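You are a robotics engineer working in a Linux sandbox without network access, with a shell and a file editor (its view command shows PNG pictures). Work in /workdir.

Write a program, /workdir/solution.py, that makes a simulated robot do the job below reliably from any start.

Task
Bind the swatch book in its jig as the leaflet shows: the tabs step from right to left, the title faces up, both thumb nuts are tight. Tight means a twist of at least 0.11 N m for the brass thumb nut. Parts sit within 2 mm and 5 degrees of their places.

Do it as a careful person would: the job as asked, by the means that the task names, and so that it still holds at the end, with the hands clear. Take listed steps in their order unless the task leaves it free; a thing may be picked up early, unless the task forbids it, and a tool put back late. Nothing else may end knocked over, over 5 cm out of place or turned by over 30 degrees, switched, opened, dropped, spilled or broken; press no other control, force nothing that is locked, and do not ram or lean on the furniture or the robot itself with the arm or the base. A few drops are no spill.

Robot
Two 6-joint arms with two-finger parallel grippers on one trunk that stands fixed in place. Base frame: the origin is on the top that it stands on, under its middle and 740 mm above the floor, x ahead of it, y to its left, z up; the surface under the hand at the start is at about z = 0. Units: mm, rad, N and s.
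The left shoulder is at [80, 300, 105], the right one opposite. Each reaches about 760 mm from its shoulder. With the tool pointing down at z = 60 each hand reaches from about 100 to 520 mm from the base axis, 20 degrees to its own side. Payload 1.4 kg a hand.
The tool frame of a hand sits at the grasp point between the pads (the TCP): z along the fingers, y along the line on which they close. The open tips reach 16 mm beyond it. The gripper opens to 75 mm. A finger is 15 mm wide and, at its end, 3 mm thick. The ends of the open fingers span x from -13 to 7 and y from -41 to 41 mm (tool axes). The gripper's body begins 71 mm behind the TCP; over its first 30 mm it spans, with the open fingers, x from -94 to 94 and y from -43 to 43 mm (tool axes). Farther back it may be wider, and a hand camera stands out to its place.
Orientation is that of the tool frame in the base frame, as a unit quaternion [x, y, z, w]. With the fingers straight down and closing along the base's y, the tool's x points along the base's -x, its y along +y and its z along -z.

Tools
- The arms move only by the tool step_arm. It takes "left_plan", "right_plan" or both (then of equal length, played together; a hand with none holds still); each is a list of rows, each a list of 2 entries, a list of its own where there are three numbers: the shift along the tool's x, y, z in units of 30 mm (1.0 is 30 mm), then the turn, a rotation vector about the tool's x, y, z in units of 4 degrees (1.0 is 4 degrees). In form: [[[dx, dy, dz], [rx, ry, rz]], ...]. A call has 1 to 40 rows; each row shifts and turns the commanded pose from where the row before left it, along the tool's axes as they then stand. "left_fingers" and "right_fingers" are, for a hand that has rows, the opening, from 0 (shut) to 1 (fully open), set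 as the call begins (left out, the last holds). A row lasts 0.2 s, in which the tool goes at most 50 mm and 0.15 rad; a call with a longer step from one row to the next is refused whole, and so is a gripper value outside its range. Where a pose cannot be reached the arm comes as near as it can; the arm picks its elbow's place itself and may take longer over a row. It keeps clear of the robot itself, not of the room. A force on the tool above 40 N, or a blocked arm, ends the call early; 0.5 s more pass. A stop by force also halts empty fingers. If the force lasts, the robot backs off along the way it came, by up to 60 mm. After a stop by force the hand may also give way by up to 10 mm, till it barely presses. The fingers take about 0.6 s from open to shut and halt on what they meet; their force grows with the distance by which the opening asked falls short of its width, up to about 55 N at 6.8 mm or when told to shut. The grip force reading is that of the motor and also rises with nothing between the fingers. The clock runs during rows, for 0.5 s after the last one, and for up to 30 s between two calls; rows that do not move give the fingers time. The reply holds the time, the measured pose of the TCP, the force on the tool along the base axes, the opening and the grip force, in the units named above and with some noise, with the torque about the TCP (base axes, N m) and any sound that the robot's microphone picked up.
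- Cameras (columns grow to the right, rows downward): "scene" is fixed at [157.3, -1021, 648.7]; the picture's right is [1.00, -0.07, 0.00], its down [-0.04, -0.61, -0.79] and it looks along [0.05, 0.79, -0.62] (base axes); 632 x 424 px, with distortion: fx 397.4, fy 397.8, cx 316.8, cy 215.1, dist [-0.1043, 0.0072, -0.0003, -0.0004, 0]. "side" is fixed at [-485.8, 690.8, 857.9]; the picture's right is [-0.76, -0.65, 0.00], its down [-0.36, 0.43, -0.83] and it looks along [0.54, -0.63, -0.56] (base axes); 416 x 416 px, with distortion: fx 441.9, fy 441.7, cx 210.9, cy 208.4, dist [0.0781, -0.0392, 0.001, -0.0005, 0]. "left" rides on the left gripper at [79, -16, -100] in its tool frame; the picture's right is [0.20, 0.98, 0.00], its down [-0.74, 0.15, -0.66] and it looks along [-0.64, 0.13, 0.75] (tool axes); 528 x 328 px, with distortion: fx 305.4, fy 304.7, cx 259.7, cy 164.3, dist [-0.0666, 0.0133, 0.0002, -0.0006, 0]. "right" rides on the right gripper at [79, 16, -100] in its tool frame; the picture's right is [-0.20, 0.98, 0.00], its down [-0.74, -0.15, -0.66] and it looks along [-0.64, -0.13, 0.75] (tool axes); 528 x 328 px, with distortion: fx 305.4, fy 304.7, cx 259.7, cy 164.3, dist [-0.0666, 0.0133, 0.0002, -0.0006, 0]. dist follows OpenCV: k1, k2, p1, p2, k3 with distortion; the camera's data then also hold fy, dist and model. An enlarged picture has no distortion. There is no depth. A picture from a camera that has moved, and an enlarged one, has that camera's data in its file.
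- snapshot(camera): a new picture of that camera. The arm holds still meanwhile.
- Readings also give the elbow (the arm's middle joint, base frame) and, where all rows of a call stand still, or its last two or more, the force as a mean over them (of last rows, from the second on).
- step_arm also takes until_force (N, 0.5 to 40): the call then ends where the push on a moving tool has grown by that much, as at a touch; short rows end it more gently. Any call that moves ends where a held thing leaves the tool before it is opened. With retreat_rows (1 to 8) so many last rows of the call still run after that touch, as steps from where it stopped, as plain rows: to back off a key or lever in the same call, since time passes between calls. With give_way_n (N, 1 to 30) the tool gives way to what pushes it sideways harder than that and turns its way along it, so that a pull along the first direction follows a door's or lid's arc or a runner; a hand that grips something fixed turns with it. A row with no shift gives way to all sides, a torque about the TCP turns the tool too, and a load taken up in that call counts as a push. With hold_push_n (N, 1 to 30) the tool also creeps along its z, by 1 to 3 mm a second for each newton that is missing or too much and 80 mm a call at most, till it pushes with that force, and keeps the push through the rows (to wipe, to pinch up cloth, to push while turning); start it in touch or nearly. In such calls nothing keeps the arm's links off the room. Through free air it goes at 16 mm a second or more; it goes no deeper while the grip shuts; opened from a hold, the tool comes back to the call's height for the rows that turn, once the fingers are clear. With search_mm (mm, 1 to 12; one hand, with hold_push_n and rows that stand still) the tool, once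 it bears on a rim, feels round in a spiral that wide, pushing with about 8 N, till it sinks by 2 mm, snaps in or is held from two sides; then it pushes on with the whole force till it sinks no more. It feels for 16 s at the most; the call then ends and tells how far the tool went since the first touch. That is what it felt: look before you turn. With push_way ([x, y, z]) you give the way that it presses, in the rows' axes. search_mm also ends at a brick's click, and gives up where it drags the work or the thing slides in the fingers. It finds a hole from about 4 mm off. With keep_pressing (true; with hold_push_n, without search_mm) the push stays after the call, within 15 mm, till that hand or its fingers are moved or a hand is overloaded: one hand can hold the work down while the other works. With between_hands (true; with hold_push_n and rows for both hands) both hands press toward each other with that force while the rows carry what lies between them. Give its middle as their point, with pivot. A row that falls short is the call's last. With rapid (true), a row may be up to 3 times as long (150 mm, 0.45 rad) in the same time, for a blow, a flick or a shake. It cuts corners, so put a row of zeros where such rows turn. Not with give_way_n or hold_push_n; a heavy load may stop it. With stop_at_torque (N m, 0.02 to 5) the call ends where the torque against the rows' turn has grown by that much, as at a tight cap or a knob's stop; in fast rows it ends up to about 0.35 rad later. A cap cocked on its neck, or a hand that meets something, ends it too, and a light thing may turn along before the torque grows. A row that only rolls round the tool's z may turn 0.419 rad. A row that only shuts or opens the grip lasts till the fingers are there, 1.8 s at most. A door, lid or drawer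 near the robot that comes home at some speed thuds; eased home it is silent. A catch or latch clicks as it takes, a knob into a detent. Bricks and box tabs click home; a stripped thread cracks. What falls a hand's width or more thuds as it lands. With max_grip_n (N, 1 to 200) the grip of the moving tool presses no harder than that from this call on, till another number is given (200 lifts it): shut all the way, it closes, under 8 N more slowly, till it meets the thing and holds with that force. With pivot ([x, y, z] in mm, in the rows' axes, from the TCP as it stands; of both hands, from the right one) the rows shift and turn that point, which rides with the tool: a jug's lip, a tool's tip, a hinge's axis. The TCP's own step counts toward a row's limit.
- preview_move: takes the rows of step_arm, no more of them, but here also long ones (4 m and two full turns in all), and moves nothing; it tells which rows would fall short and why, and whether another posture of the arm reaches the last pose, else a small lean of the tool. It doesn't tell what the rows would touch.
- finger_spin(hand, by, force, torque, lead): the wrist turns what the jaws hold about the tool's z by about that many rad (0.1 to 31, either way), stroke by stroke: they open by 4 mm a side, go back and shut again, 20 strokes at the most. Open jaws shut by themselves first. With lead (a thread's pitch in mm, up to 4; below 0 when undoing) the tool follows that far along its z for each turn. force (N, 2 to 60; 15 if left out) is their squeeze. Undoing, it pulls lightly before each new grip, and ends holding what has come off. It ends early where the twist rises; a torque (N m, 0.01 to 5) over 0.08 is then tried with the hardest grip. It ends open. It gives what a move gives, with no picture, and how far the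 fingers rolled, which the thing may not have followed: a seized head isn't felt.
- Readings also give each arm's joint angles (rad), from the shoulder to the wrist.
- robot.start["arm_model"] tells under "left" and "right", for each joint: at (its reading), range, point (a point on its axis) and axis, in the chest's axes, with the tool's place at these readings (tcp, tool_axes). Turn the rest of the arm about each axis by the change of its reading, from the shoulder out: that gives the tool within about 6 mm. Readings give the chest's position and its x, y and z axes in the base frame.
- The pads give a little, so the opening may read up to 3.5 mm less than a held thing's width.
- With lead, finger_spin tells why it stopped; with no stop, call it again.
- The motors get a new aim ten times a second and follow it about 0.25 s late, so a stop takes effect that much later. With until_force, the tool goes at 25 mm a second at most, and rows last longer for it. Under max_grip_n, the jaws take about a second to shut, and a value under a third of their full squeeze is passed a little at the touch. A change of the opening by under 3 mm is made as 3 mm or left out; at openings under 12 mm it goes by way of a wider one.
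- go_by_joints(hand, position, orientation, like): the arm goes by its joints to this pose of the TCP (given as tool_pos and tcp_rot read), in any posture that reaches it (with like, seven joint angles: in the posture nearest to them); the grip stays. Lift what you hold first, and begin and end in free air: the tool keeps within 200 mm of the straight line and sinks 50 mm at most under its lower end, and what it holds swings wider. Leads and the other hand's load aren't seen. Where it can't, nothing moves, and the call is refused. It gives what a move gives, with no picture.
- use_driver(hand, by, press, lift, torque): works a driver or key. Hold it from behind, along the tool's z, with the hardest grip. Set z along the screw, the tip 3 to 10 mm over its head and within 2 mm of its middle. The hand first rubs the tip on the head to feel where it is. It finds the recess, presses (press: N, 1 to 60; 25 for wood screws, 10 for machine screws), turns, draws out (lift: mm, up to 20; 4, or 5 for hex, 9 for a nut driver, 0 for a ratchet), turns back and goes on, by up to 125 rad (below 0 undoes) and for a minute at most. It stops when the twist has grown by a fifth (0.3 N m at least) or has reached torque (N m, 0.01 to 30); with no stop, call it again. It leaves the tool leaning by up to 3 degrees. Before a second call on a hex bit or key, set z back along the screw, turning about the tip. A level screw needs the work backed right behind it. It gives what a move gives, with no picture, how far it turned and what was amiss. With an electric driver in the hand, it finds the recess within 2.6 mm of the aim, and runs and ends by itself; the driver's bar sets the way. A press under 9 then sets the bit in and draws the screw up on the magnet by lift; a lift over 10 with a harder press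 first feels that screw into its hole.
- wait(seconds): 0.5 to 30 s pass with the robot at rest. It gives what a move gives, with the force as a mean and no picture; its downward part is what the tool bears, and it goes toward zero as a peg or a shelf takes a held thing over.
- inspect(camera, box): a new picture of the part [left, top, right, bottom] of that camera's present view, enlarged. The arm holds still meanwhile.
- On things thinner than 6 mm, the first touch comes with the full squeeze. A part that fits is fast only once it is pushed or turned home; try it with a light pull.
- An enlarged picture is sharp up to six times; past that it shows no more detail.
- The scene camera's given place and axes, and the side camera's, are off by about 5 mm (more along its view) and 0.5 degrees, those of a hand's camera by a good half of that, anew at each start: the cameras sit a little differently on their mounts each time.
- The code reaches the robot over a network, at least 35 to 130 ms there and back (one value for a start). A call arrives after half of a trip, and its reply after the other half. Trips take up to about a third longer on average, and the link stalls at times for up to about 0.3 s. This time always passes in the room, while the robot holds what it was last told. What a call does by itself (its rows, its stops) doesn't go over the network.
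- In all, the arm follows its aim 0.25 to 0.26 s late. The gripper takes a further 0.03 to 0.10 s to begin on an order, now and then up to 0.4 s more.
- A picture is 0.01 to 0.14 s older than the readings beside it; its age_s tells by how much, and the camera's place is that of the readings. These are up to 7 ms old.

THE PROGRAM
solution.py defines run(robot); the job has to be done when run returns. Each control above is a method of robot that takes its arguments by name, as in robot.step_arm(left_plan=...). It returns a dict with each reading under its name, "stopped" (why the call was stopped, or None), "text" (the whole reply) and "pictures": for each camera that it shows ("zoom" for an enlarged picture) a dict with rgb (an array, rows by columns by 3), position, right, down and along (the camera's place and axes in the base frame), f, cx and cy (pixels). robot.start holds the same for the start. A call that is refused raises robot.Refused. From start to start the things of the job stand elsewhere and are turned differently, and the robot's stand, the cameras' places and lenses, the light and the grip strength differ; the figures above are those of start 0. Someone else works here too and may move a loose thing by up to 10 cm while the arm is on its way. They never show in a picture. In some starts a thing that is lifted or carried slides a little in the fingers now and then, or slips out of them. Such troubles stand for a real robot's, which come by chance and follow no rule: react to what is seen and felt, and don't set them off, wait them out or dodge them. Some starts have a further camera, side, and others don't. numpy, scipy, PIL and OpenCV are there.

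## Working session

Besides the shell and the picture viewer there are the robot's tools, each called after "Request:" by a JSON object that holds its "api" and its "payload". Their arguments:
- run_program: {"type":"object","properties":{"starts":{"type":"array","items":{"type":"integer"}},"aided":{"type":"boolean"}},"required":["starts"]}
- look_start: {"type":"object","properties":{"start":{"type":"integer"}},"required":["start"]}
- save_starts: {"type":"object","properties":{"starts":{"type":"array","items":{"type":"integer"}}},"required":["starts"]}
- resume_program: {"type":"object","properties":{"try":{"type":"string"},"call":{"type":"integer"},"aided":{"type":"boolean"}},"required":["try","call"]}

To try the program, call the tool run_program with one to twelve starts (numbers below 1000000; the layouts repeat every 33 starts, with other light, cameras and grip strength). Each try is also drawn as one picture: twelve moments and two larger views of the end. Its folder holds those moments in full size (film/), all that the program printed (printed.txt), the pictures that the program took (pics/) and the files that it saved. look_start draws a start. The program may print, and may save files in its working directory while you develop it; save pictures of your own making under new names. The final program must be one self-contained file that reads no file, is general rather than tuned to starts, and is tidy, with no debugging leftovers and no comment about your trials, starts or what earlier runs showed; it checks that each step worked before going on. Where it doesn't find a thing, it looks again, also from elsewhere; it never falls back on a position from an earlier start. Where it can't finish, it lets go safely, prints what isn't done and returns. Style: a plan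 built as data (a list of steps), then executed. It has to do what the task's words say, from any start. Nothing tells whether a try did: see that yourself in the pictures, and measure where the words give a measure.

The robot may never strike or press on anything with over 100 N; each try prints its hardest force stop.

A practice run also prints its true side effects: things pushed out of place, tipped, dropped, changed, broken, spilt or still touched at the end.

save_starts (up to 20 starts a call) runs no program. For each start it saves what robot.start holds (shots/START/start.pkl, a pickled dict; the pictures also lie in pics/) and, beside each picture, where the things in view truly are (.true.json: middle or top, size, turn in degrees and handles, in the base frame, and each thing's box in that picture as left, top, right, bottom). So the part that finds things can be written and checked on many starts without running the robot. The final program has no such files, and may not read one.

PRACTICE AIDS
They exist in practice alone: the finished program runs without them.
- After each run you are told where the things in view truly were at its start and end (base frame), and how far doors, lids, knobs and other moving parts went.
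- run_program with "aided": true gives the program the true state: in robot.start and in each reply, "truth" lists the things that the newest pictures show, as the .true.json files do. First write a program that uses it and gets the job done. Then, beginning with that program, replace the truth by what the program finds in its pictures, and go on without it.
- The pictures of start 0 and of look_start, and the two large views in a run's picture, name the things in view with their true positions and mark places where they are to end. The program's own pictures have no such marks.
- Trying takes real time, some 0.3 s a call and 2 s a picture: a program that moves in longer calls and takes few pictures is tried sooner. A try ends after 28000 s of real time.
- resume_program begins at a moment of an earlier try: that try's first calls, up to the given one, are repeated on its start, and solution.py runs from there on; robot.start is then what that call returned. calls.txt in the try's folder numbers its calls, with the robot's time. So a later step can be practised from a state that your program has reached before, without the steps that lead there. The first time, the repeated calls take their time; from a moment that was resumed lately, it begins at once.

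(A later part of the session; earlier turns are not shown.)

```bash
cd /workdir && cat src/p3*.py src/p4*.py
```

```text
# ---------------------------------------------------------------- the arm

class Trouble(Exception):
    """A step did not work out."""


class Stopped(Trouble):
    """The robot ended a move early."""


STILL = [[[0, 0, 0], [0, 0, 0]]] * 4
STRAIGHT_ELBOW = 0.42


class Arm:
    """One arm with its camera.

    The joints stop short of their command by a lag that depends on the way they last turned, and read off their
    true angles. Both are learnt during the work: the lag from the readings, the offsets from the pictures.
    """

    def __init__(self, robot, side):
        self.robot, self.side = robot, side
        self.chain = Chain(robot.start, side)
        self.errors = np.zeros(9)
        self.sag = np.zeros(6)
        self.friction = np.array([0.009, 0.018, 0.017, 0.02, 0.015, 0.017])
        self.way = np.ones(6)
        self.command = None
        self.blocked = []
        self.read(robot.start)
        self.first_picture = robot.start['pictures'][side]
        self.mount = self.given_mount = inv(self.tool) @ camera_of(self.first_picture)
        self.parked = False

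    def read(self, reply):
        self.reply = reply
        self.gap = reply[self.side + '_finger_gap']
        self.q = np.array(reply[self.side + '_joint angles'])[Chain.JOINTS]
        self.refine(pose(Rotation.from_quat(reply[self.side + '_tcp_rot']).as_matrix(), reply[self.side + '_tool_pos']), 0.0006)

    def refine(self, reading, doubt):
        """Correct the joint angles, which are good to so many rad, by a reading of the tool's pose."""
        place, jacobian = self.chain.motion(self.q)
        noise = np.repeat([0.1, 0.0007], 3)
        miss = np.r_[reading[:3, 3] - place[:3, 3], turn_vector(reading[:3, :3] @ place[:3, :3].T)] / noise
        jacobian = jacobian / noise[:, None]
        self.q = self.q + np.linalg.solve(jacobian.T @ jacobian + np.eye(6) / doubt ** 2, jacobian.T @ miss)

    def tool_at(self, q):
        return shift(*self.errors[6:]) @ self.chain.forward(q + self.errors[:6])

    @property
    def tool(self):
        return self.tool_at(self.q)

    def solve(self, targets):
        """The joint readings at which the tool truly has a pose."""
        return self.chain.inverse(shift(*-self.errors[6:]) @ targets) - self.errors[:6]

    def sensitivity(self, q, place):
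        """How a fixed thing seems to shift and turn, in its own axes, with each of the arm's errors."""
        jacobian = self.chain.motion(q + self.errors[:6])[1]
        jacobian[:3] += np.cross(jacobian[3:].T, place[:3, 3] - self.tool_at(q)[:3, 3]).T
        return -np.kron(np.eye(2), place[:3, :3].T) @ np.c_[jacobian, np.eye(6, 3)]

    def within_limits(self, q, margin=0.02):
        return np.clip(q, self.chain.limits[0] + margin, self.chain.limits[1] - margin)

    def synchronise(self):
        """Set the commanded pose to where the tool is, so that it is known again."""
        command = self.within_limits(self.q + self.sag)
        place = self.chain.forward(command)
        self.read(self.robot.go_by_joints(hand=self.side, position=place[:3, 3].tolist(),
                                          orientation=Rotation.from_matrix(place[:3, :3]).as_quat().tolist(),
                                          like=list(self.reply[self.side + '_joint angles'])))
        self.command = command

    def play(self, commands, speed=45.0, gap=None, **options):
        """Run the joint commands, at so many mm a row, and let the arm come to rest."""
        if self.command is None:
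            self.synchronise()
        rows, command, last = [], self.command, self.chain.forward(self.command)
        for goal in map(self.within_limits, commands):
            change = goal - command
            strides = np.array([self.chain.motion(command + change * k / 6)[1] @ change for k in range(7)]).reshape(7, 2, 3)
            count = int(1.05 * max((np.linalg.norm(strides, axis=2) / (speed, 0.13)).max(), np.abs(change).max() / 0.13)) + 1
            for k in range(count):
                place = self.chain.forward(command + change * (k + 1) / count)
                step = offset(inv(last) @ place)
                rows.append([(step[:3] / 30).tolist(), (step[3:] / (4 * DEG)).tolist()])
                last = place
            command = goal
        rows += STILL
        if gap is not None:
            options[self.side + '_fingers'] = min(1.0, gap / 75)
        self.command = None
        for k in range(0, len(rows), 40):
            self.read(self.robot.step_arm(**{self.side + '_plan': rows[k:k + 40]}, **options))
            extra = [l for l in self.reply['text'].split('\n') if not l.startswith(('time_s', 'left_', 'right_', 'chest', 'right joints allow', 'left joints allow'))]  # DEBUG
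            if extra: dbg('TEXT', self.side, extra, self.q, command)  # DEBUG
            if self.reply['stopped']:
                raise Stopped(f"the {self.side} arm was stopped: {self.reply['stopped']}")
            if 'out of reach' in self.reply['text']:
                self.blocked.append(self.tool_at(command))
                raise Trouble(f'the {self.side} arm fell short')
        if np.abs(self.q - command).max() > 0.15:
            dbg('ASTRAY', self.side, self.q, command, len(rows))  # DEBUG
            raise Trouble(f'the {self.side} arm did not follow')
        self.command = command

    def go(self, path, free=True, **options):
        """Take the joints through these readings, allowing for their lag, which a move in free air corrects."""
        if np.isnan(path).any():
            raise Trouble(f'the {self.side} arm cannot reach that far')
        self.parked = False
        commands, last = [], self.q
        for q in path:
            change = q - last
            self.way = np.where(np.abs(change) > 0.002, np.sign(change), self.way)
            commands.append(q + self.sag + self.way * self.friction)
            last = q
        self.play(commands, **options)
        if free:
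            miss = np.clip(last - self.q, -0.02, 0.02) * (np.abs(change) > 0.008) * (self.command == commands[-1])
            self.sag = self.sag + 0.5 * miss
            self.friction = self.friction + 0.15 * miss * self.way

    def overhead(self, target, height):
        """Joint readings with the tool at least that high over a pose; it leans outward where it must."""
        lift = max(0, height - target[2, 3])
        for short in np.arange(0, lift + 60, 10):
            q = self.solve(shift(z=lift - short) @ target) - (0, short / 450, 0, 0, 0, 0)
            if q[2] > STRAIGHT_ELBOW:
                break
        return self.within_limits(q, 0.06)

    def travel(self, target, height=90, **options):
        """Up, across in an arc that keeps away from the arm's base, and down to a pose."""
        start, end = self.overhead(self.tool, height), self.overhead(target, height)
        middle = self.tool_at((start + end) / 2)
        outward = middle[:2, 3] - self.chain.foot
        bulge = max(0, 230 - np.linalg.norm(outward)) * min(1, np.abs(end - start).max())
        self.go([start, self.overhead(shift(*bulge * unit(outward)) @ middle, height), end, self.overhead(target, 0)], **options)

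    def settle(self, target, via=()):
        """Come down to a pose from just above it, every joint turning the way it will turn further down."""
        goal = self.solve(target)
        above = self.solve(shift(z=6) @ target)
        way = np.where([0, 1, 1, 1, 0, 0], np.sign(goal - above), 1)
        self.go([*via, above - way * (0.012, 0.006, 0.006, 0.012, 0.012, 0.012), goal], speed=6)

    def line_up(self, path):
        """Come to the start of a path of joint readings, every joint turning the way it will turn along it."""
        self.go([path[0] - 0.012 * np.where(path[2] < path[0] - 0.002, -1, 1), path[0]], speed=6)

    def rise(self, height, speed=12):
        self.go([self.overhead(self.tool, self.tool[2, 3] + height)], speed=speed, free=False)

    def carry_on(self, changes, speed):
        """Turn the joints on from their last command, so that each keeps its lag and the tool its pressure."""
        if self.command is None:
            self.synchronise()
        self.play(self.command + np.atleast_2d(changes), speed)

    def creep(self, target):
        """Get as near to a pose close by as is possible with no joint turning back."""
        weights = np.repeat([1, 150], 3)
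        miss = np.r_[target[:3, 3] - self.tool[:3, 3], turn_vector(target[:3, :3] @ self.tool[:3, :3].T)]
        jacobian = self.chain.motion(self.q + self.errors[:6])[1]
        self.carry_on(self.way * nnls(weights[:, None] * jacobian * self.way, weights * miss)[0], 4)

    def sink(self, target, give=4.0):
        """Go down to a pose in short moves. Where something holds the tool back by so many mm, stop and tell so."""
        held_back = 0.0
        while (height := self.tool[2, 3] - target[2, 3]) > 0.5:
            aim = height - np.clip(0.6 * height, min(height, 2.5), 6)
            self.creep(shift(z=aim) @ target)
            held_back = max(0, held_back + self.tool[2, 3] - target[2, 3] - aim)
            dbg('     sink', aim, self.tool[:3, 3] - target[:3, 3], held_back, self.reply[self.side + '_ft_force'])  # DEBUG
            if held_back > give + (0 if self.reply[self.side + '_ft_force'][2] > 5.5 else 10):
                return False
        return True

    def grip(self, gap):
        self.read(self.robot.step_arm(**{self.side + '_plan': STILL, self.side + '_fingers': gap / 75}))
        if self.reply['stopped']:
            self.command = None

    def masked(self, picture):
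        view = View(picture, self)
        view.hide([carry(inv(self.mount), solid) for solid in finger_solids(self.gap)])
        return view

    def view_of(self, picture):
        self.refine(camera_of(picture) @ inv(self.given_mount), 0.003)
        return self.masked(picture)

    def look(self):
        return self.view_of(self.robot.snapshot(camera=self.side)['pictures'][self.side])

    def zoom(self, point, width):
        """An enlarged picture of so many mm around a point of the room."""
        lens, point = View(self.first_picture, self), carry(inv(self.tool @ self.mount), point)
        size = lens.size * np.clip(lens.focal[0] * width / point[2] / lens.size[0], 1 / 6, 1)
        corner = np.clip(lens.project(point) - size / 2, 0, lens.size - size)
        box = [int(side) for side in np.r_[corner, corner + size]]
        return self.view_of(self.robot.inspect(camera=self.side, box=box)['pictures']['zoom'])

    def find_mount(self, view):
        """Find where the camera truly sits from the fingertips in a view."""
        doubt = variances(4, 4, 4, 0.005, 0.005, 0.005)
        fit = max((fit_outline(view, inv(self.mount) @ shift(x, y, z), finger_outline(self.gap), (3, 1.5, 0.7, 0.5), doubt)
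                   for x in (-6, 0, 6) for y in (-4, 0, 4) for z in (-4, 4)), key=lambda fit: fit.count)
        if fit.share > 0.85:
            self.mount = inv(fit.place)
        return fit.share > 0.85


# ---------------------------------------------------------------- the things and the map

class Thing:
    """A part or a fixture. Its place is None till it has been found."""

    def __init__(self, name, kind, size, outline=None, tab=None):
        self.name, self.kind, self.size, self.outline, self.tab = name, kind, np.array(size, float), outline, tab
        self.place = self.missed_at = None
        self.loose = kind != 'fixture'
        self.round = kind in ('washer', 'nut')
        self.support = SLAT_TOP if kind in ('board', 'washer') else 0.0

    def lose(self, place):
        self.place, self.missed_at, self.loose = None, place, True

    def covers(self, points, margin=0):
        """Which points of the room lie over it, or within a margin of it."""
        return (np.abs(carry(inv(self.place), points)[..., :2]) < self.size[:2] / 2 + margin).all(-1)

    @property
    def corners(self):
        return carry(self.place, box_corners(-self.size / 2, self.size / 2))[:, :2].astype(np.float32)

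    def solids(self):
        """Convex pieces that cover it."""
        if self.kind != 'board':
            return [np.vstack([arc((0, 0, z), self.size[0] / 2, 16)[:, :3] for z in (0, self.size[2])])]
        body = box_corners(BOARD * (-0.5, -0.5, 0), BOARD * (0.5, 0.5, 1))
        return [body] if self.tab is None else [body, box_corners(*tab_box(self.tab))]


class Map:
    """A Kalman filter over the arms' errors and the places of all things."""

    def __init__(self, arms, things):
        self.slots, end = {}, 0
        for member, size in [(arm, 9) for arm in arms] + [(thing, 6) for thing in things]:
            self.slots[member], end = slice(end, end + size), end + size
        self.spread = np.zeros((end, end))
        self.last_seen_from = {arm: arm.q for arm in arms}
        for arm in arms:
            self.loosen(arm, [0.03] * 6 + [8, 8, 4])

    def loosen(self, member, sigmas):
        self.spread[self.slots[member], self.slots[member]] += variances(*sigmas)

    def put(self, thing, place, sigmas):
        """Take a thing to be at a new place, give or take so much along and about its axes."""
        thing.place = place
        self.spread[self.slots[thing]] = self.spread[:, self.slots[thing]] = 0
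        self.loosen(thing, sigmas)

    def tie(self, thing, other, sigmas):
        """Take a thing to share the frame of another, give or take so much."""
        self.put(thing, other.place, sigmas)
        copy = np.eye(len(self.spread))
        copy[self.slots[thing], self.slots[other]] = np.eye(6)
        self.spread = copy @ self.spread @ copy.T

    def effect(self, view, place, thing=None):
        effect = np.zeros((6, len(self.spread)))
        effect[:, self.slots[view.arm]] = view.arm.sensitivity(view.q, place)
        if thing:
            effect[:, self.slots[thing]] = np.eye(6)
        return effect

    def doubt(self, view, place, thing=None):
        """The covariance of a pose as that view's camera sees it."""
        moved = min(1.0, np.abs(view.q - self.last_seen_from[view.arm]).max())
        self.last_seen_from[view.arm] = view.q
        self.loosen(view.arm, np.sqrt(moved) * np.repeat([0.004, 0.7], (6, 3)))
        effect = self.effect(view, place, thing)
        play = effect[:, self.slots[view.arm]] * np.repeat([0.0007, 0.1], (6, 3))
        return effect @ self.spread @ effect.T + play @ play.T

    def measure(self, view, thing, reaches, starts):
        """The best fit of a thing in a view, from several starts around its expected pose."""
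        expected, doubt = inv(view.camera) @ thing.place, self.doubt(view, thing.place, thing)
        return max((fit_outline(view, expected, thing.outline, reaches, doubt, expected @ start) for start in starts), key=merit)

    def correct(self, effect, doubt, change, spread=0.0):
        gain = self.spread @ effect.T @ np.linalg.inv(doubt)
        self.spread -= gain @ (doubt - spread) @ gain.T
        self.spread = (self.spread + self.spread.T) / 2
        change = gain @ change
        for member, slot in self.slots.items():
            if isinstance(member, Arm):
                member.errors = member.errors + change[slot]
            elif member.place is not None:
                member.place = member.place @ nudge(change[slot])

    def learn(self, view, thing, fit):
        self.correct(self.effect(view, thing.place, thing), fit.prior, fit.change, fit.spread)
        if thing.loose:
            self.level(thing)

    def level(self, thing):
        """Take a thing to lie flat on the slats or on the table, if it seems to; its usual support is the likelier."""
        effect = np.eye(len(self.spread))[self.slots[thing]][2:5]
        doubt = effect @ self.spread @ effect.T + variances(0.2, 0.002, 0.002)
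        misses = [offset(inv(thing.place) @ levelled(thing.place, z))[2:5] for z in (thing.support, SLAT_TOP - thing.support)]
        odds = [miss @ np.linalg.solve(doubt + variances(1.0, 0.02, 0.02), miss) for miss in misses] + np.array([0, 10])
        if odds.min() < 22:
            self.correct(effect, doubt, misses[odds.argmin()])


def surprise(fit):
    return fit.change @ np.linalg.solve(fit.prior, fit.change)


def merit(fit):
    return fit.count - 0.1 * min(surprise(fit), 100)


# ---------------------------------------------------------------- finding things

TABLE = np.stack(np.meshgrid(np.arange(-40, 760, 2.0), np.arange(-860, 660, 2.0), [0.0], indexing='ij'), -1)[:, :, 0]
ANYWHERE = (40, 40, 8, 0.08, 0.08, 0.2)


def plain_patches(view, tolerance):
    """The borders, as points of the room, and the masks of the patches of even colour in a view."""
    smooth = cv2.GaussianBlur(np.log(view.image + 25), (0, 0), 1.0)
    slope = np.sqrt((cv2.Sobel(smooth, -1, 1, 0) ** 2 + cv2.Sobel(smooth, -1, 0, 1) ** 2).mean(2)) / 8
    even = (slope < tolerance + 1.5 * np.median(slope)) & (view.hidden == 0)
    count, labels, stats, _ = cv2.connectedComponentsWithStats(even.astype(np.uint8), connectivity=4)
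    for label in 1 + np.flatnonzero(stats[1:, cv2.CC_STAT_AREA] > 300):
        mask = (labels == label).astype(np.uint8)
        border = max(cv2.findContours(mask, cv2.RETR_EXTERNAL, cv2.CHAIN_APPROX_SIMPLE)[0], key=len)
        yield view.ground(border, SLAT_TOP)[:, :2].astype(np.float32), mask


def oblong_guesses(view, width):
    """For each patch that may be the top of a board of that width, the poses that the board could have."""
    for tolerance in (0.01, 0.035):
        for border, _ in plain_patches(view, tolerance):
            centre, (long, short), angle = cv2.minAreaRect(border)
            if long < short:
                long, short, angle = short, long, angle + 90
            if 95 < long < 175 and width - 24 < short < width + 22:
                spare = BOARD[0] - long - 6
                yield [shift(*centre, 0, angle * DEG + flip) @ shift(along, short / 2 + 3 - width / 2)
                       for flip in (0, np.pi) for along in ((0,) if spare < 8 else (-spare / 2, spare / 2))]


def recognise(view, place, boards):
    """Which board has that pose in the camera's frame: the one whose tab, or title, shows there."""
    def tone(xs, ys):
        pixels = view.project(carry(place, [(x, y, BOARD[2]) for x in xs for y in ys]))
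        shown = view.shows(pixels)
        return np.median(np.log(view.sample(pixels[shown])[0] + 25), 0) if shown.mean() > 0.5 else np.full(3, np.nan)

    body = tone((-65, -55, -25, -10, 10, 25, 55, 65), [9])
    if np.linalg.norm(tone(range(-50, 51, 10), (-19, -12, -6)) - body) > 0.5:
        return next(board for board in boards if board.tab is None)
    matches = [board for board in boards if board.tab is not None
               and np.linalg.norm(tone(board.tab + np.array((-3.5, 0, 3.5)), (-25, -28, -30)) - body) < 0.2]
    return matches[0] if len(matches) == 1 else None


def round_guesses(view, kind):
    """Places for a washer, which is bluer than all around it, or for a nut, which is yellower."""
    z, sign, least = (SLAT_TOP, 1, 0.05) if kind == 'washer' else (0, -1, 0.18)
    pixels = view.pixels(TABLE + (0, 0, z + 5))
    colour = np.log(view.sample(pixels) + 25)
    hue = sign * cv2.GaussianBlur(colour[..., 2] - colour[..., 0], (0, 0), 0.8)
    hue[~view.shows(pixels)] = np.nan
    ways = [np.array([np.cos(angle), np.sin(angle)]) for angle in np.arange(12) * np.pi / 6]
    steps = np.stack([np.roll(hue, np.round(3.3 * way).astype(int), (0, 1)) - np.roll(hue, np.round(8 * way).astype(int), (0, 1))
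                      for way in ways])
    score = cv2.GaussianBlur(np.sort(np.nan_to_num(steps), 0)[2], (0, 0), 0.7)
    peaks = np.argwhere((score > least) & (score == cv2.dilate(score, np.ones((11, 11)))))
    return [shift(*TABLE[i, j, :2], z) for i, j in peaks]


def bare_table(view):
    """Where a view shows the bare table."""
    mask = np.zeros_like(view.hidden)
    for border, patch in plain_patches(view, 0.025):
        if cv2.contourArea(border) > 25000:
            mask |= patch
    pixels = view.pixels(TABLE)
    return view.shows(pixels) & (view.sample(pixels, mask) > 0)
```

```bash
cd /workdir && cat src/p5.py src/p6.py
```

```text
# ---------------------------------------------------------------- the survey

def surveying(bearing, hand):
    """A posture in which the camera looks straight down from high up, clear of the fingers to one side."""
    return np.array([bearing, -0.1, 1.62, 1.45, 1.57 + 0.7 * hand, -1.57 * hand])


LOOKOUTS = {'right': [surveying(bearing, 1) for bearing in (-1.0, -0.6, -0.2, 0.2, 0.6, 1.0, 1.4)]
            + [surveying(bearing, -1) for bearing in (0.5, 0.15)],
            'left': [surveying(bearing, 1) for bearing in (-0.2, 0.2, 0.6, 1.0, 1.4)]
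            + [surveying(bearing, -1) for bearing in (0.5, 0.15)]}
OTHER_LOOKOUTS = np.array([(0, 0, 0, 0, 0, 0), (-0.2, 0.15, -0.25, 0, 0, 0), (-0.1, -0.15, 0.1, 0, 0, 0)])
TUCKED = np.array([0.0, 1.55, 1.45, 1.57, 0.0])
PARKED = np.array([-0.8, 0.0, 1.65, 1.45, 1.57, 0.0])
REACH = 700


def around(step, count=1):
    grid = step * np.arange(-count, count + 1)
    return [shift(x, y) for x in grid for y in grid]


class Workplace:
    """The arms, the things, and what is known of their places."""

    def __init__(self, robot, parts):
        self.robot, self.parts = robot, parts
        self.arms = [Arm(robot, side) for side in ('right', 'left')]
        self.jig = Thing('jig', 'fixture', (230, 90, 8), jig_outline)
        self.top = Thing('top of the stack', 'fixture', BOARD, back_cover_outline)
        self.posts = Thing('posts', 'fixture', BOARD, posts_outline)
        self.things = [self.jig] + parts
        self.map = Map(self.arms, self.things + [self.posts, self.top])
        self.rests = []
        self.bare = np.zeros(TABLE.shape[:2], bool)
        self.extent = [arm.chain.foot for arm in self.arms]
        self.surveys = 0

    def raise_arm(self, arm, posture, **options):
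        """Take an arm up from the table to a posture."""
        path = [posture]
        if arm.tool[2, 3] < 170:
            path = [arm.overhead(arm.tool, 110), np.r_[arm.q[0], TUCKED], posture]
        arm.go(path, **options)

    def park(self, arm):
        if not arm.parked:
            self.raise_arm(arm, PARKED)
            arm.parked = True

    def engage(self, arm):
        """Clear the way for one arm."""
        for other in self.arms:
            if other is not arm:
                self.park(other)

    def look_from(self, arm, posture):
        self.engage(arm)
        self.raise_arm(arm, posture, gap=0)

    def survey(self):
        """Look over the table from above, each time from other places, and put all loose things on the map."""
        change = OTHER_LOOKOUTS[self.surveys % len(OTHER_LOOKOUTS)]
        self.surveys += 1
        for part in self.parts:
            if part.loose:
                part.place = None
        views = []
        for arm in self.arms:
            for posture in LOOKOUTS[arm.side]:
                self.look_from(arm, posture + change)
                views.append(arm.look())
                self.sight_oblongs(views[-1])
        for view in views:
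            if any(thing.place is None and not thing.round for thing in self.things):
                self.sight_oblongs(view)
        self.bare = np.any([bare_table(view) for view in views], 0)
        pickle.dump([(v.arm.side, v.q, v.image.astype(np.uint8), v.hidden) for v in views], open('sv%d.pkl' % self.surveys, 'wb'))  # DEBUG
        for kind in ('nut', 'washer'):
            self.sight_rounds(views, [part for part in self.parts if part.kind == kind])
        dbg('SURVEY', [(t.name[:6], None if t.place is None else np.round(offset(t.place) * D6)[[0, 1, 2, 5]].astype(int).tolist()) for t in self.things])  # DEBUG
        if self.jig.place is not None and not self.rests:
            self.outline_rests()
        self.extent += [corner for thing in self.things + self.rests if thing.place is not None for corner in thing.corners]

    def outline_rests(self):
        """The slats hardly stand out from the table, so a rest is taken to be the oblong around the parts on it."""
        lying = [part for part in self.parts if part.support and part.place is not None]
        for side in (-1, 1):
            group = [part.corners for part in lying if side * (inv(self.jig.place) @ part.place)[0, 3] > 0]
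            if group:
                centre, size, angle = cv2.minAreaRect(np.vstack(group))
                self.rests.append(Thing('rest', 'fixture', (size[0] + 30, size[1] + 30, SLAT_TOP)))
                self.rests[-1].place = shift(*centre, 0, angle * DEG)

    def search(self, part):
        """Look for a part from above, first where it went missing."""
        def distance(lookout):
            arm, posture = lookout
            return apart(arm.tool_at(posture) @ arm.mount, part.missed_at)

        lookouts = [(arm, posture + change) for arm in self.arms for posture in LOOKOUTS[arm.side] for change in OTHER_LOOKOUTS]
        for arm, posture in sorted(lookouts, key=distance)[:4]:
            self.look_from(arm, posture)
            if self.sight_part(arm.look(), part):
                return

    def sight_part(self, view, part):
        if part.round:
            self.sight_rounds([view], [other for other in self.parts if other.kind == part.kind])
        else:
            self.sight_oblongs(view)
        return part.place is not None

    def free_spots(self, part):
        """Poses on the bare table, amid the work, in which a part and the fingers have room; and a cost for each."""
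        bare = self.bare.copy()
        for other in self.things + self.rests:
            if other.place is not None and other is not part:
                bare &= ~other.covers(TABLE, 6)
        space = 2 * cv2.distanceTransform(np.pad(bare, 1).astype(np.uint8), cv2.DIST_L2, 5)[1:-1, 1:-1]
        hull = cv2.convexHull(np.array(self.extent, np.float32))
        spots = np.array([shift(x, y, 0, yaw) for x, y, _ in TABLE[::8, ::8][space[::8, ::8] > 44]
                          if cv2.pointPolygonTest(hull, (x, y), True) > 40
                          for yaw in ([0] if part.round else np.arange(0, 360, 15) * DEG)]).reshape(-1, 4, 4)
        room = np.full(len(spots), 70.0)
        for along in [0] if part.round else (-48, -24, 0, 24, 48):
            cells = np.round(((spots @ (along, 0, 0, 1))[:, :2] - TABLE[0, 0, :2]) / 2).astype(int)
            room = np.minimum(room, space[tuple(np.clip(cells, 0, np.array(bare.shape) - 1).T)])
        return spots[room > 44], (70 - room[room > 44]) / 8

    def guess(self, view, place, outline, reaches, start=None):
        """Fit an outline about a place where nothing is on the map yet."""
        return fit_outline(view, inv(view.camera) @ place, outline, reaches,
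                           self.map.doubt(view, place) + variances(*ANYWHERE), start)

    def sight(self, view, thing, seen):
        """Correct the map by a thing's pose in the camera's frame, or put the thing there."""
        place = view.camera @ seen
        if min(np.linalg.norm(place[:2, 3] - arm.chain.foot) for arm in self.arms) > REACH:
            return False
        fit = None if thing.place is None else self.map.measure(view, thing, (2, 1), [inv(thing.place) @ place])
        if fit is None or fit.share < 0.7 or surprise(fit) > 40:
            place = levelled(place, thing.support)
            check = self.guess(view, place, thing.outline, (2, 1), seen)
            if check.share < 0.75 or not (thing.loose or thing.place is None):
                return False
            self.map.put(thing, place, ANYWHERE if thing.loose else (40, 40, 0.1, 0.001, 0.001, 0.2))
            fit = self.map.measure(view, thing, (2, 1), [inv(place) @ view.camera @ check.place])
        self.map.learn(view, thing, fit)
        return True

    def sight_oblongs(self, view):
        """Find the jig and the loose boards that a view shows, and tell which."""
        boards = [part for part in self.parts if part.kind == 'board']
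        seen = []
        for width, height, outline, least in ((56, 0, self.jig.outline, 150), (BOARD[1], SLAT_TOP, plain_outline, 80)):
            for places in oblong_guesses(view, width):
                if any(thing.covers(places[0][:3, 3]) for thing in seen):
                    continue
                fit = max((self.guess(view, shift(z=height) @ place, outline, (8, 4, 2, 1)) for place in places),
                          key=lambda fit: fit.count)
                if fit.share > 0.78 and fit.count > least:
                    thing = recognise(view, fit.place, boards) if outline is plain_outline else self.jig
                    if thing and (thing.loose or thing is self.jig) and self.sight(view, thing, fit.place):
                        seen.append(thing)
        return seen

    def sight_rounds(self, views, parts):
        """Find those of the washers, or of the nuts, that have no place; an enlarged picture confirms each."""
        def is_known(view, place):
            point = view.pixels(place[:3, 3])
            return any(np.linalg.norm(view.pixels(part.place[:3, 3]) - point) < 16 * view.focal[0] / view.camera[2, 3]
                       for part in parts if part.place is not None)

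        if all(part.place is not None for part in parts):
            return
        outline = parts[0].outline
        fits = [(view, self.guess(view, place, outline, (3, 1.5))) for view in views for place in round_guesses(view, parts[0].kind)]
        for view, fit in sorted(fits, key=lambda pair: -pair[1].share * pair[1].count):
            wanted = next((part for part in parts if part.place is None), None)
            place = levelled(view.camera @ fit.place)
            if wanted and fit.share > 0.78 and not is_known(view, place):
                if np.abs(view.arm.q - view.q).max() > 0.01 or view.arm.parked:
                    self.look_from(view.arm, view.q)
                close = view.arm.zoom(place[:3, 3], 80)
                fit = max((self.guess(close, place @ start, outline, (3, 1.5, 1)) for start in around(4)), key=lambda fit: fit.count)
                dbg('round', wanted.name, place[:3, 3], fit.share, fit.count, (close.camera @ fit.place)[:3, 3])  # DEBUG
                centre = (close.camera @ fit.place)[:3, 3]
                on_book = self.jig.place is not None and self.jig.covers(centre)
                if fit.share > 0.75 and -25 < centre[2] < (75 if on_book else 30):
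                    self.sight(close, wanted, fit.place)

    def track(self, view, thing, reach, least):
        """Look for a thing ever farther from where the map has it, up to so many mm; if it is there, correct the map."""
        fits = []
        for step, count in ((1.5, 1), (2.5, 2), (4, 3), (6, 3)):
            fits.append(self.map.measure(view, thing, (step, max(step / 2, 1), 0.8), around(step, count)))
            if fits[-1].share > 0.9 and fits[-1].count > 15 or step * (count + 1) >= reach:
                break
        fit = max(fits, key=merit)
        good = fit.share > least and fit.count > 15
        dbg('  track', thing.name, fit.change * D6, '%.2f' % fit.share, fit.count, 's%.0f' % surprise(fit), 'sd', np.sqrt(np.diag(fit.prior))[:3], np.sqrt(np.diag(fit.spread))[:3], len(fits), good and surprise(fit) < 40)  # DEBUG
        pic(thing.name, view, [(fit.place, thing.outline, G_ if good else R_)], keep=not thing.loose and (inv(view.camera) @ thing.place, fit))  # DEBUG
        if good and surprise(fit) > 40:
            return thing.loose and fit.share > 0.85 and self.sight(view, thing, fit.place)
        if good:
            self.map.learn(view, thing, fit)
        return good


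# ---------------------------------------------------------------- choosing arm, grip and way

Hold = namedtuple('Hold', 'arm grip cost')
Route = namedtuple('Route', 'arm grip spot')
Sweep = namedtuple('Sweep', 'grip first last')
FINGERS_DOWN = pose(np.diag([1.0, -1.0, -1.0]), (0, 0, FINGER_END))
HAND_CORNERS = np.array([(x, side * y, z) for x, y, z in ((3, 40, 10), (-8, 60, -55), (-72, 50, -50), (-65, 45, 16)) for side in (-1, 1)])
MAST = ((25, 0, 0), (-130, 0, 300), 54)
RELAY_COST = 10.0
TWISTS = np.linspace(-1.85, 1.85, 21)


def fingers(x=0.0, yaw=0.0, tilt=0.0, roll=0.0):
    """The tool's pose in a part's frame with the fingertips level with its underside."""
    lift = 6.5 * abs(np.sin(tilt)) - BOARD[1] / 2 * abs(np.sin(roll))
    return shift(x, 0, lift, yaw) @ pose(turn([roll, 0, 0]) @ turn([0, tilt, 0]), (0, 0, 0)) @ FINGERS_DOWN


def grips_of(part):
    """The ways to hold a part, each with a cost."""
    if part.round:
        sites = [(0, yaw, 0, 2 * abs(yaw)) for yaw in (0, -0.75, 0.75)]
    else:
        sites = [(x, yaw, roll, abs(x * np.cos(yaw) - 14) / 30 + (x / 45) ** 2 + 30 * abs(roll))
                 for x in (-60, -42, -25, -13, 13, 25, 42, 60) if part.tab is None or abs(x - part.tab) > 22
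                 for yaw in (0, np.pi) for roll in ((0, -0.23, 0.23) if abs(x) in (25, 60) else (0,))]
    return [(fingers(x, yaw, tilt, roll), cost + 6 * abs(tilt) + 12 * tilt ** 2)
            for x, yaw, roll, cost in sites for tilt in np.array([-16, -8, 0, 8, 16, 24, 33, 43]) * DEG]


def is_plain(grip):
    """Whether a grip is steady and central enough to bring a part on the posts with."""
    return abs(carry(grip, (0, 0, FINGER_END))[0]) < 34 and abs(grip[2, 1]) < 0.12 and abs(grip[2, 0]) < 0.48


def stance(arm, part, places):
    """A part's poses as an arm is to take them: a round part counts as facing the arm's foot."""
    if not part.round:
        return places
    places = np.array(places)
    x = unit(np.concatenate([arm.chain.foot - places[..., :2, 3], 0 * places[..., :1, 3]], -1))
    places[..., :3, :3] = np.stack([x, np.cross((0, 0, 1), x), x * 0 + (0, 0, 1)], -1)
    return places


def clearance(arm, tools):
    """About how far the hand is from the mast, from its arm's own base, from the other arm and from their foot plates."""
    x, y = arm.chain.foot
    bodies = [MAST, ((x, y, 0), (x, y, 112), 73), ((x, -y, 0), (x, -y, 400), 100)]
    bodies += [((x, side - 73, -30), (x, side + 73, -30), 62) for side in (y, -y)]
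    corners = np.vstack([HAND_CORNERS, arm.given_mount[:3, 3] * (1.17, 1.3, 0.92)])
    points = corners @ np.swapaxes(tools[..., :3, :3], -1, -2) + tools[..., None, :3, 3]
    least = np.inf
    for start, end, radius in bodies:
        way = np.subtract(end, start)
        along = np.clip((points - start) @ way / (way @ way), 0, 1)
        least = np.minimum(least, np.linalg.norm(points - start - along[..., None] * way, axis=-1).min(-1) - radius)
    return least


def effort(arm, tools):
    """How awkward poses of the tool, and those a little higher, are for an arm; infinite if it cannot take them."""
    room, clear = np.inf, clearance(arm, tools)
    for rise in (0, 25):
        q = arm.solve(shift(z=rise) @ tools)
        room = np.minimum(room, np.minimum(arm.chain.slack(q), np.nan_to_num(q[..., 2] - STRAIGHT_ELBOW)))
    cost = 0.4 / np.maximum(room, 0.06) + 12 * np.exp(-clear / 16)
    for place in arm.blocked:
        cost = cost + 12 * np.exp(-np.square((tools - place) / (0.5, 0.5, 0.3, 50)).sum((-1, -2)))
    return np.where((room > 0.06) & (clear > 0), cost, np.inf)


def can_twist(arm, nut, place, grip, twists):
    """By which of these angles the fingers can be turned about a nut, the way that tightens it."""
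    tools = np.array([stance(arm, nut, place) @ shift(yaw=-twist) @ grip for twist in twists])
    return effort(arm, tools) < 9


def plan_sweep(arm, nut, place):
    """The grip on a nut that allows the longest strokes, and the angles at which they begin and end."""
    sweeps = []
    for tilt in np.array([0, -8, 8, -16, 16]) * DEG:
        grip = shift(z=4.5) @ fingers(tilt=tilt)
        ends = np.flatnonzero(np.diff(np.r_[0, can_twist(arm, nut, place, grip, TWISTS), 0])).reshape(-1, 2)
        sweeps += [Sweep(grip, TWISTS[first], TWISTS[last - 1]) for first, last in ends if last - first > 4]
    if not sweeps:
        raise Trouble(f'there is no room to turn the {nut.name}')
    return max(sweeps, key=lambda sweep: sweep.last - sweep.first - 3 * abs(sweep.grip[2, 0]))


def delivery_cost(hold, part, goal):
    """What it costs to take a part down the posts to its goal."""
    if not is_plain(hold.grip):
        return np.inf
    places = np.array([goal, levelled(goal, POST_TOP), levelled(goal @ shift(y=0 if part.round else -24), POST_TOP)])
    return hold.cost + 25 * hold.grip[2, 0] ** 2 + effort(hold.arm, stance(hold.arm, part, places) @ hold.grip).max()


def plan_route(arms, part, goal, spots, spot_costs, present=None):
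    """The arm and grip to pick a part with, and the spot to set it down at if that grip cannot take it to the goal.

    present: the hold in which the part already is.
    """
    def costs(hold, places):
        return hold.cost + effort(hold.arm, stance(hold.arm, part, places) @ hold.grip)

    def handiest(holds, values):
        order = [k for k in np.argsort(values) if np.isfinite(values[k])]
        kinds = [(holds[k].arm, holds[k].grip[0, 0] > 0) for k in order]
        return [k for rank, k in enumerate(order) if kinds[:rank].count(kinds[rank]) < 4]

    holds = [Hold(arm, grip, cost) for arm in arms for grip, cost in grips_of(part)]
    level = np.array([abs(hold.grip[2, 1]) < 0.01 for hold in holds])
    if present:
        holds, level, first = holds + [present], np.r_[level, False], np.r_[np.full(len(holds), np.inf), 0]
    else:
        first = np.where(level | (part.place[2, 3] > 9), [costs(hold, part.place) for hold in holds], np.inf)
    direct = np.array([delivery_cost(hold, part, goal) for hold in holds])
    chosen = sorted({k for values in (first, direct, first + direct, [hold.cost for hold in holds]) for k in handiest(holds, values)})
    holds, level, first, direct = [holds[k] for k in chosen], level[chosen], first[chosen], direct[chosen]
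    at_spots, remaining = np.array([costs(hold, spots) for hold in holds]), direct
    for _ in range(2):
        onward = (at_spots + remaining[:, None])[level].min(0)
        by_spots = at_spots - [[hold.cost] for hold in holds] + spot_costs + RELAY_COST + onward
        remaining = np.minimum(direct, by_spots.min(1, initial=np.inf))
    best = (first + remaining).argmin()
    if np.isinf(first[best] + remaining[best]):
        raise Trouble(f'no arm can bring the {part.name} to the jig')
    return Route(*holds[best][:2], None if direct[best] <= remaining[best] else spots[by_spots[best].argmin()])
```

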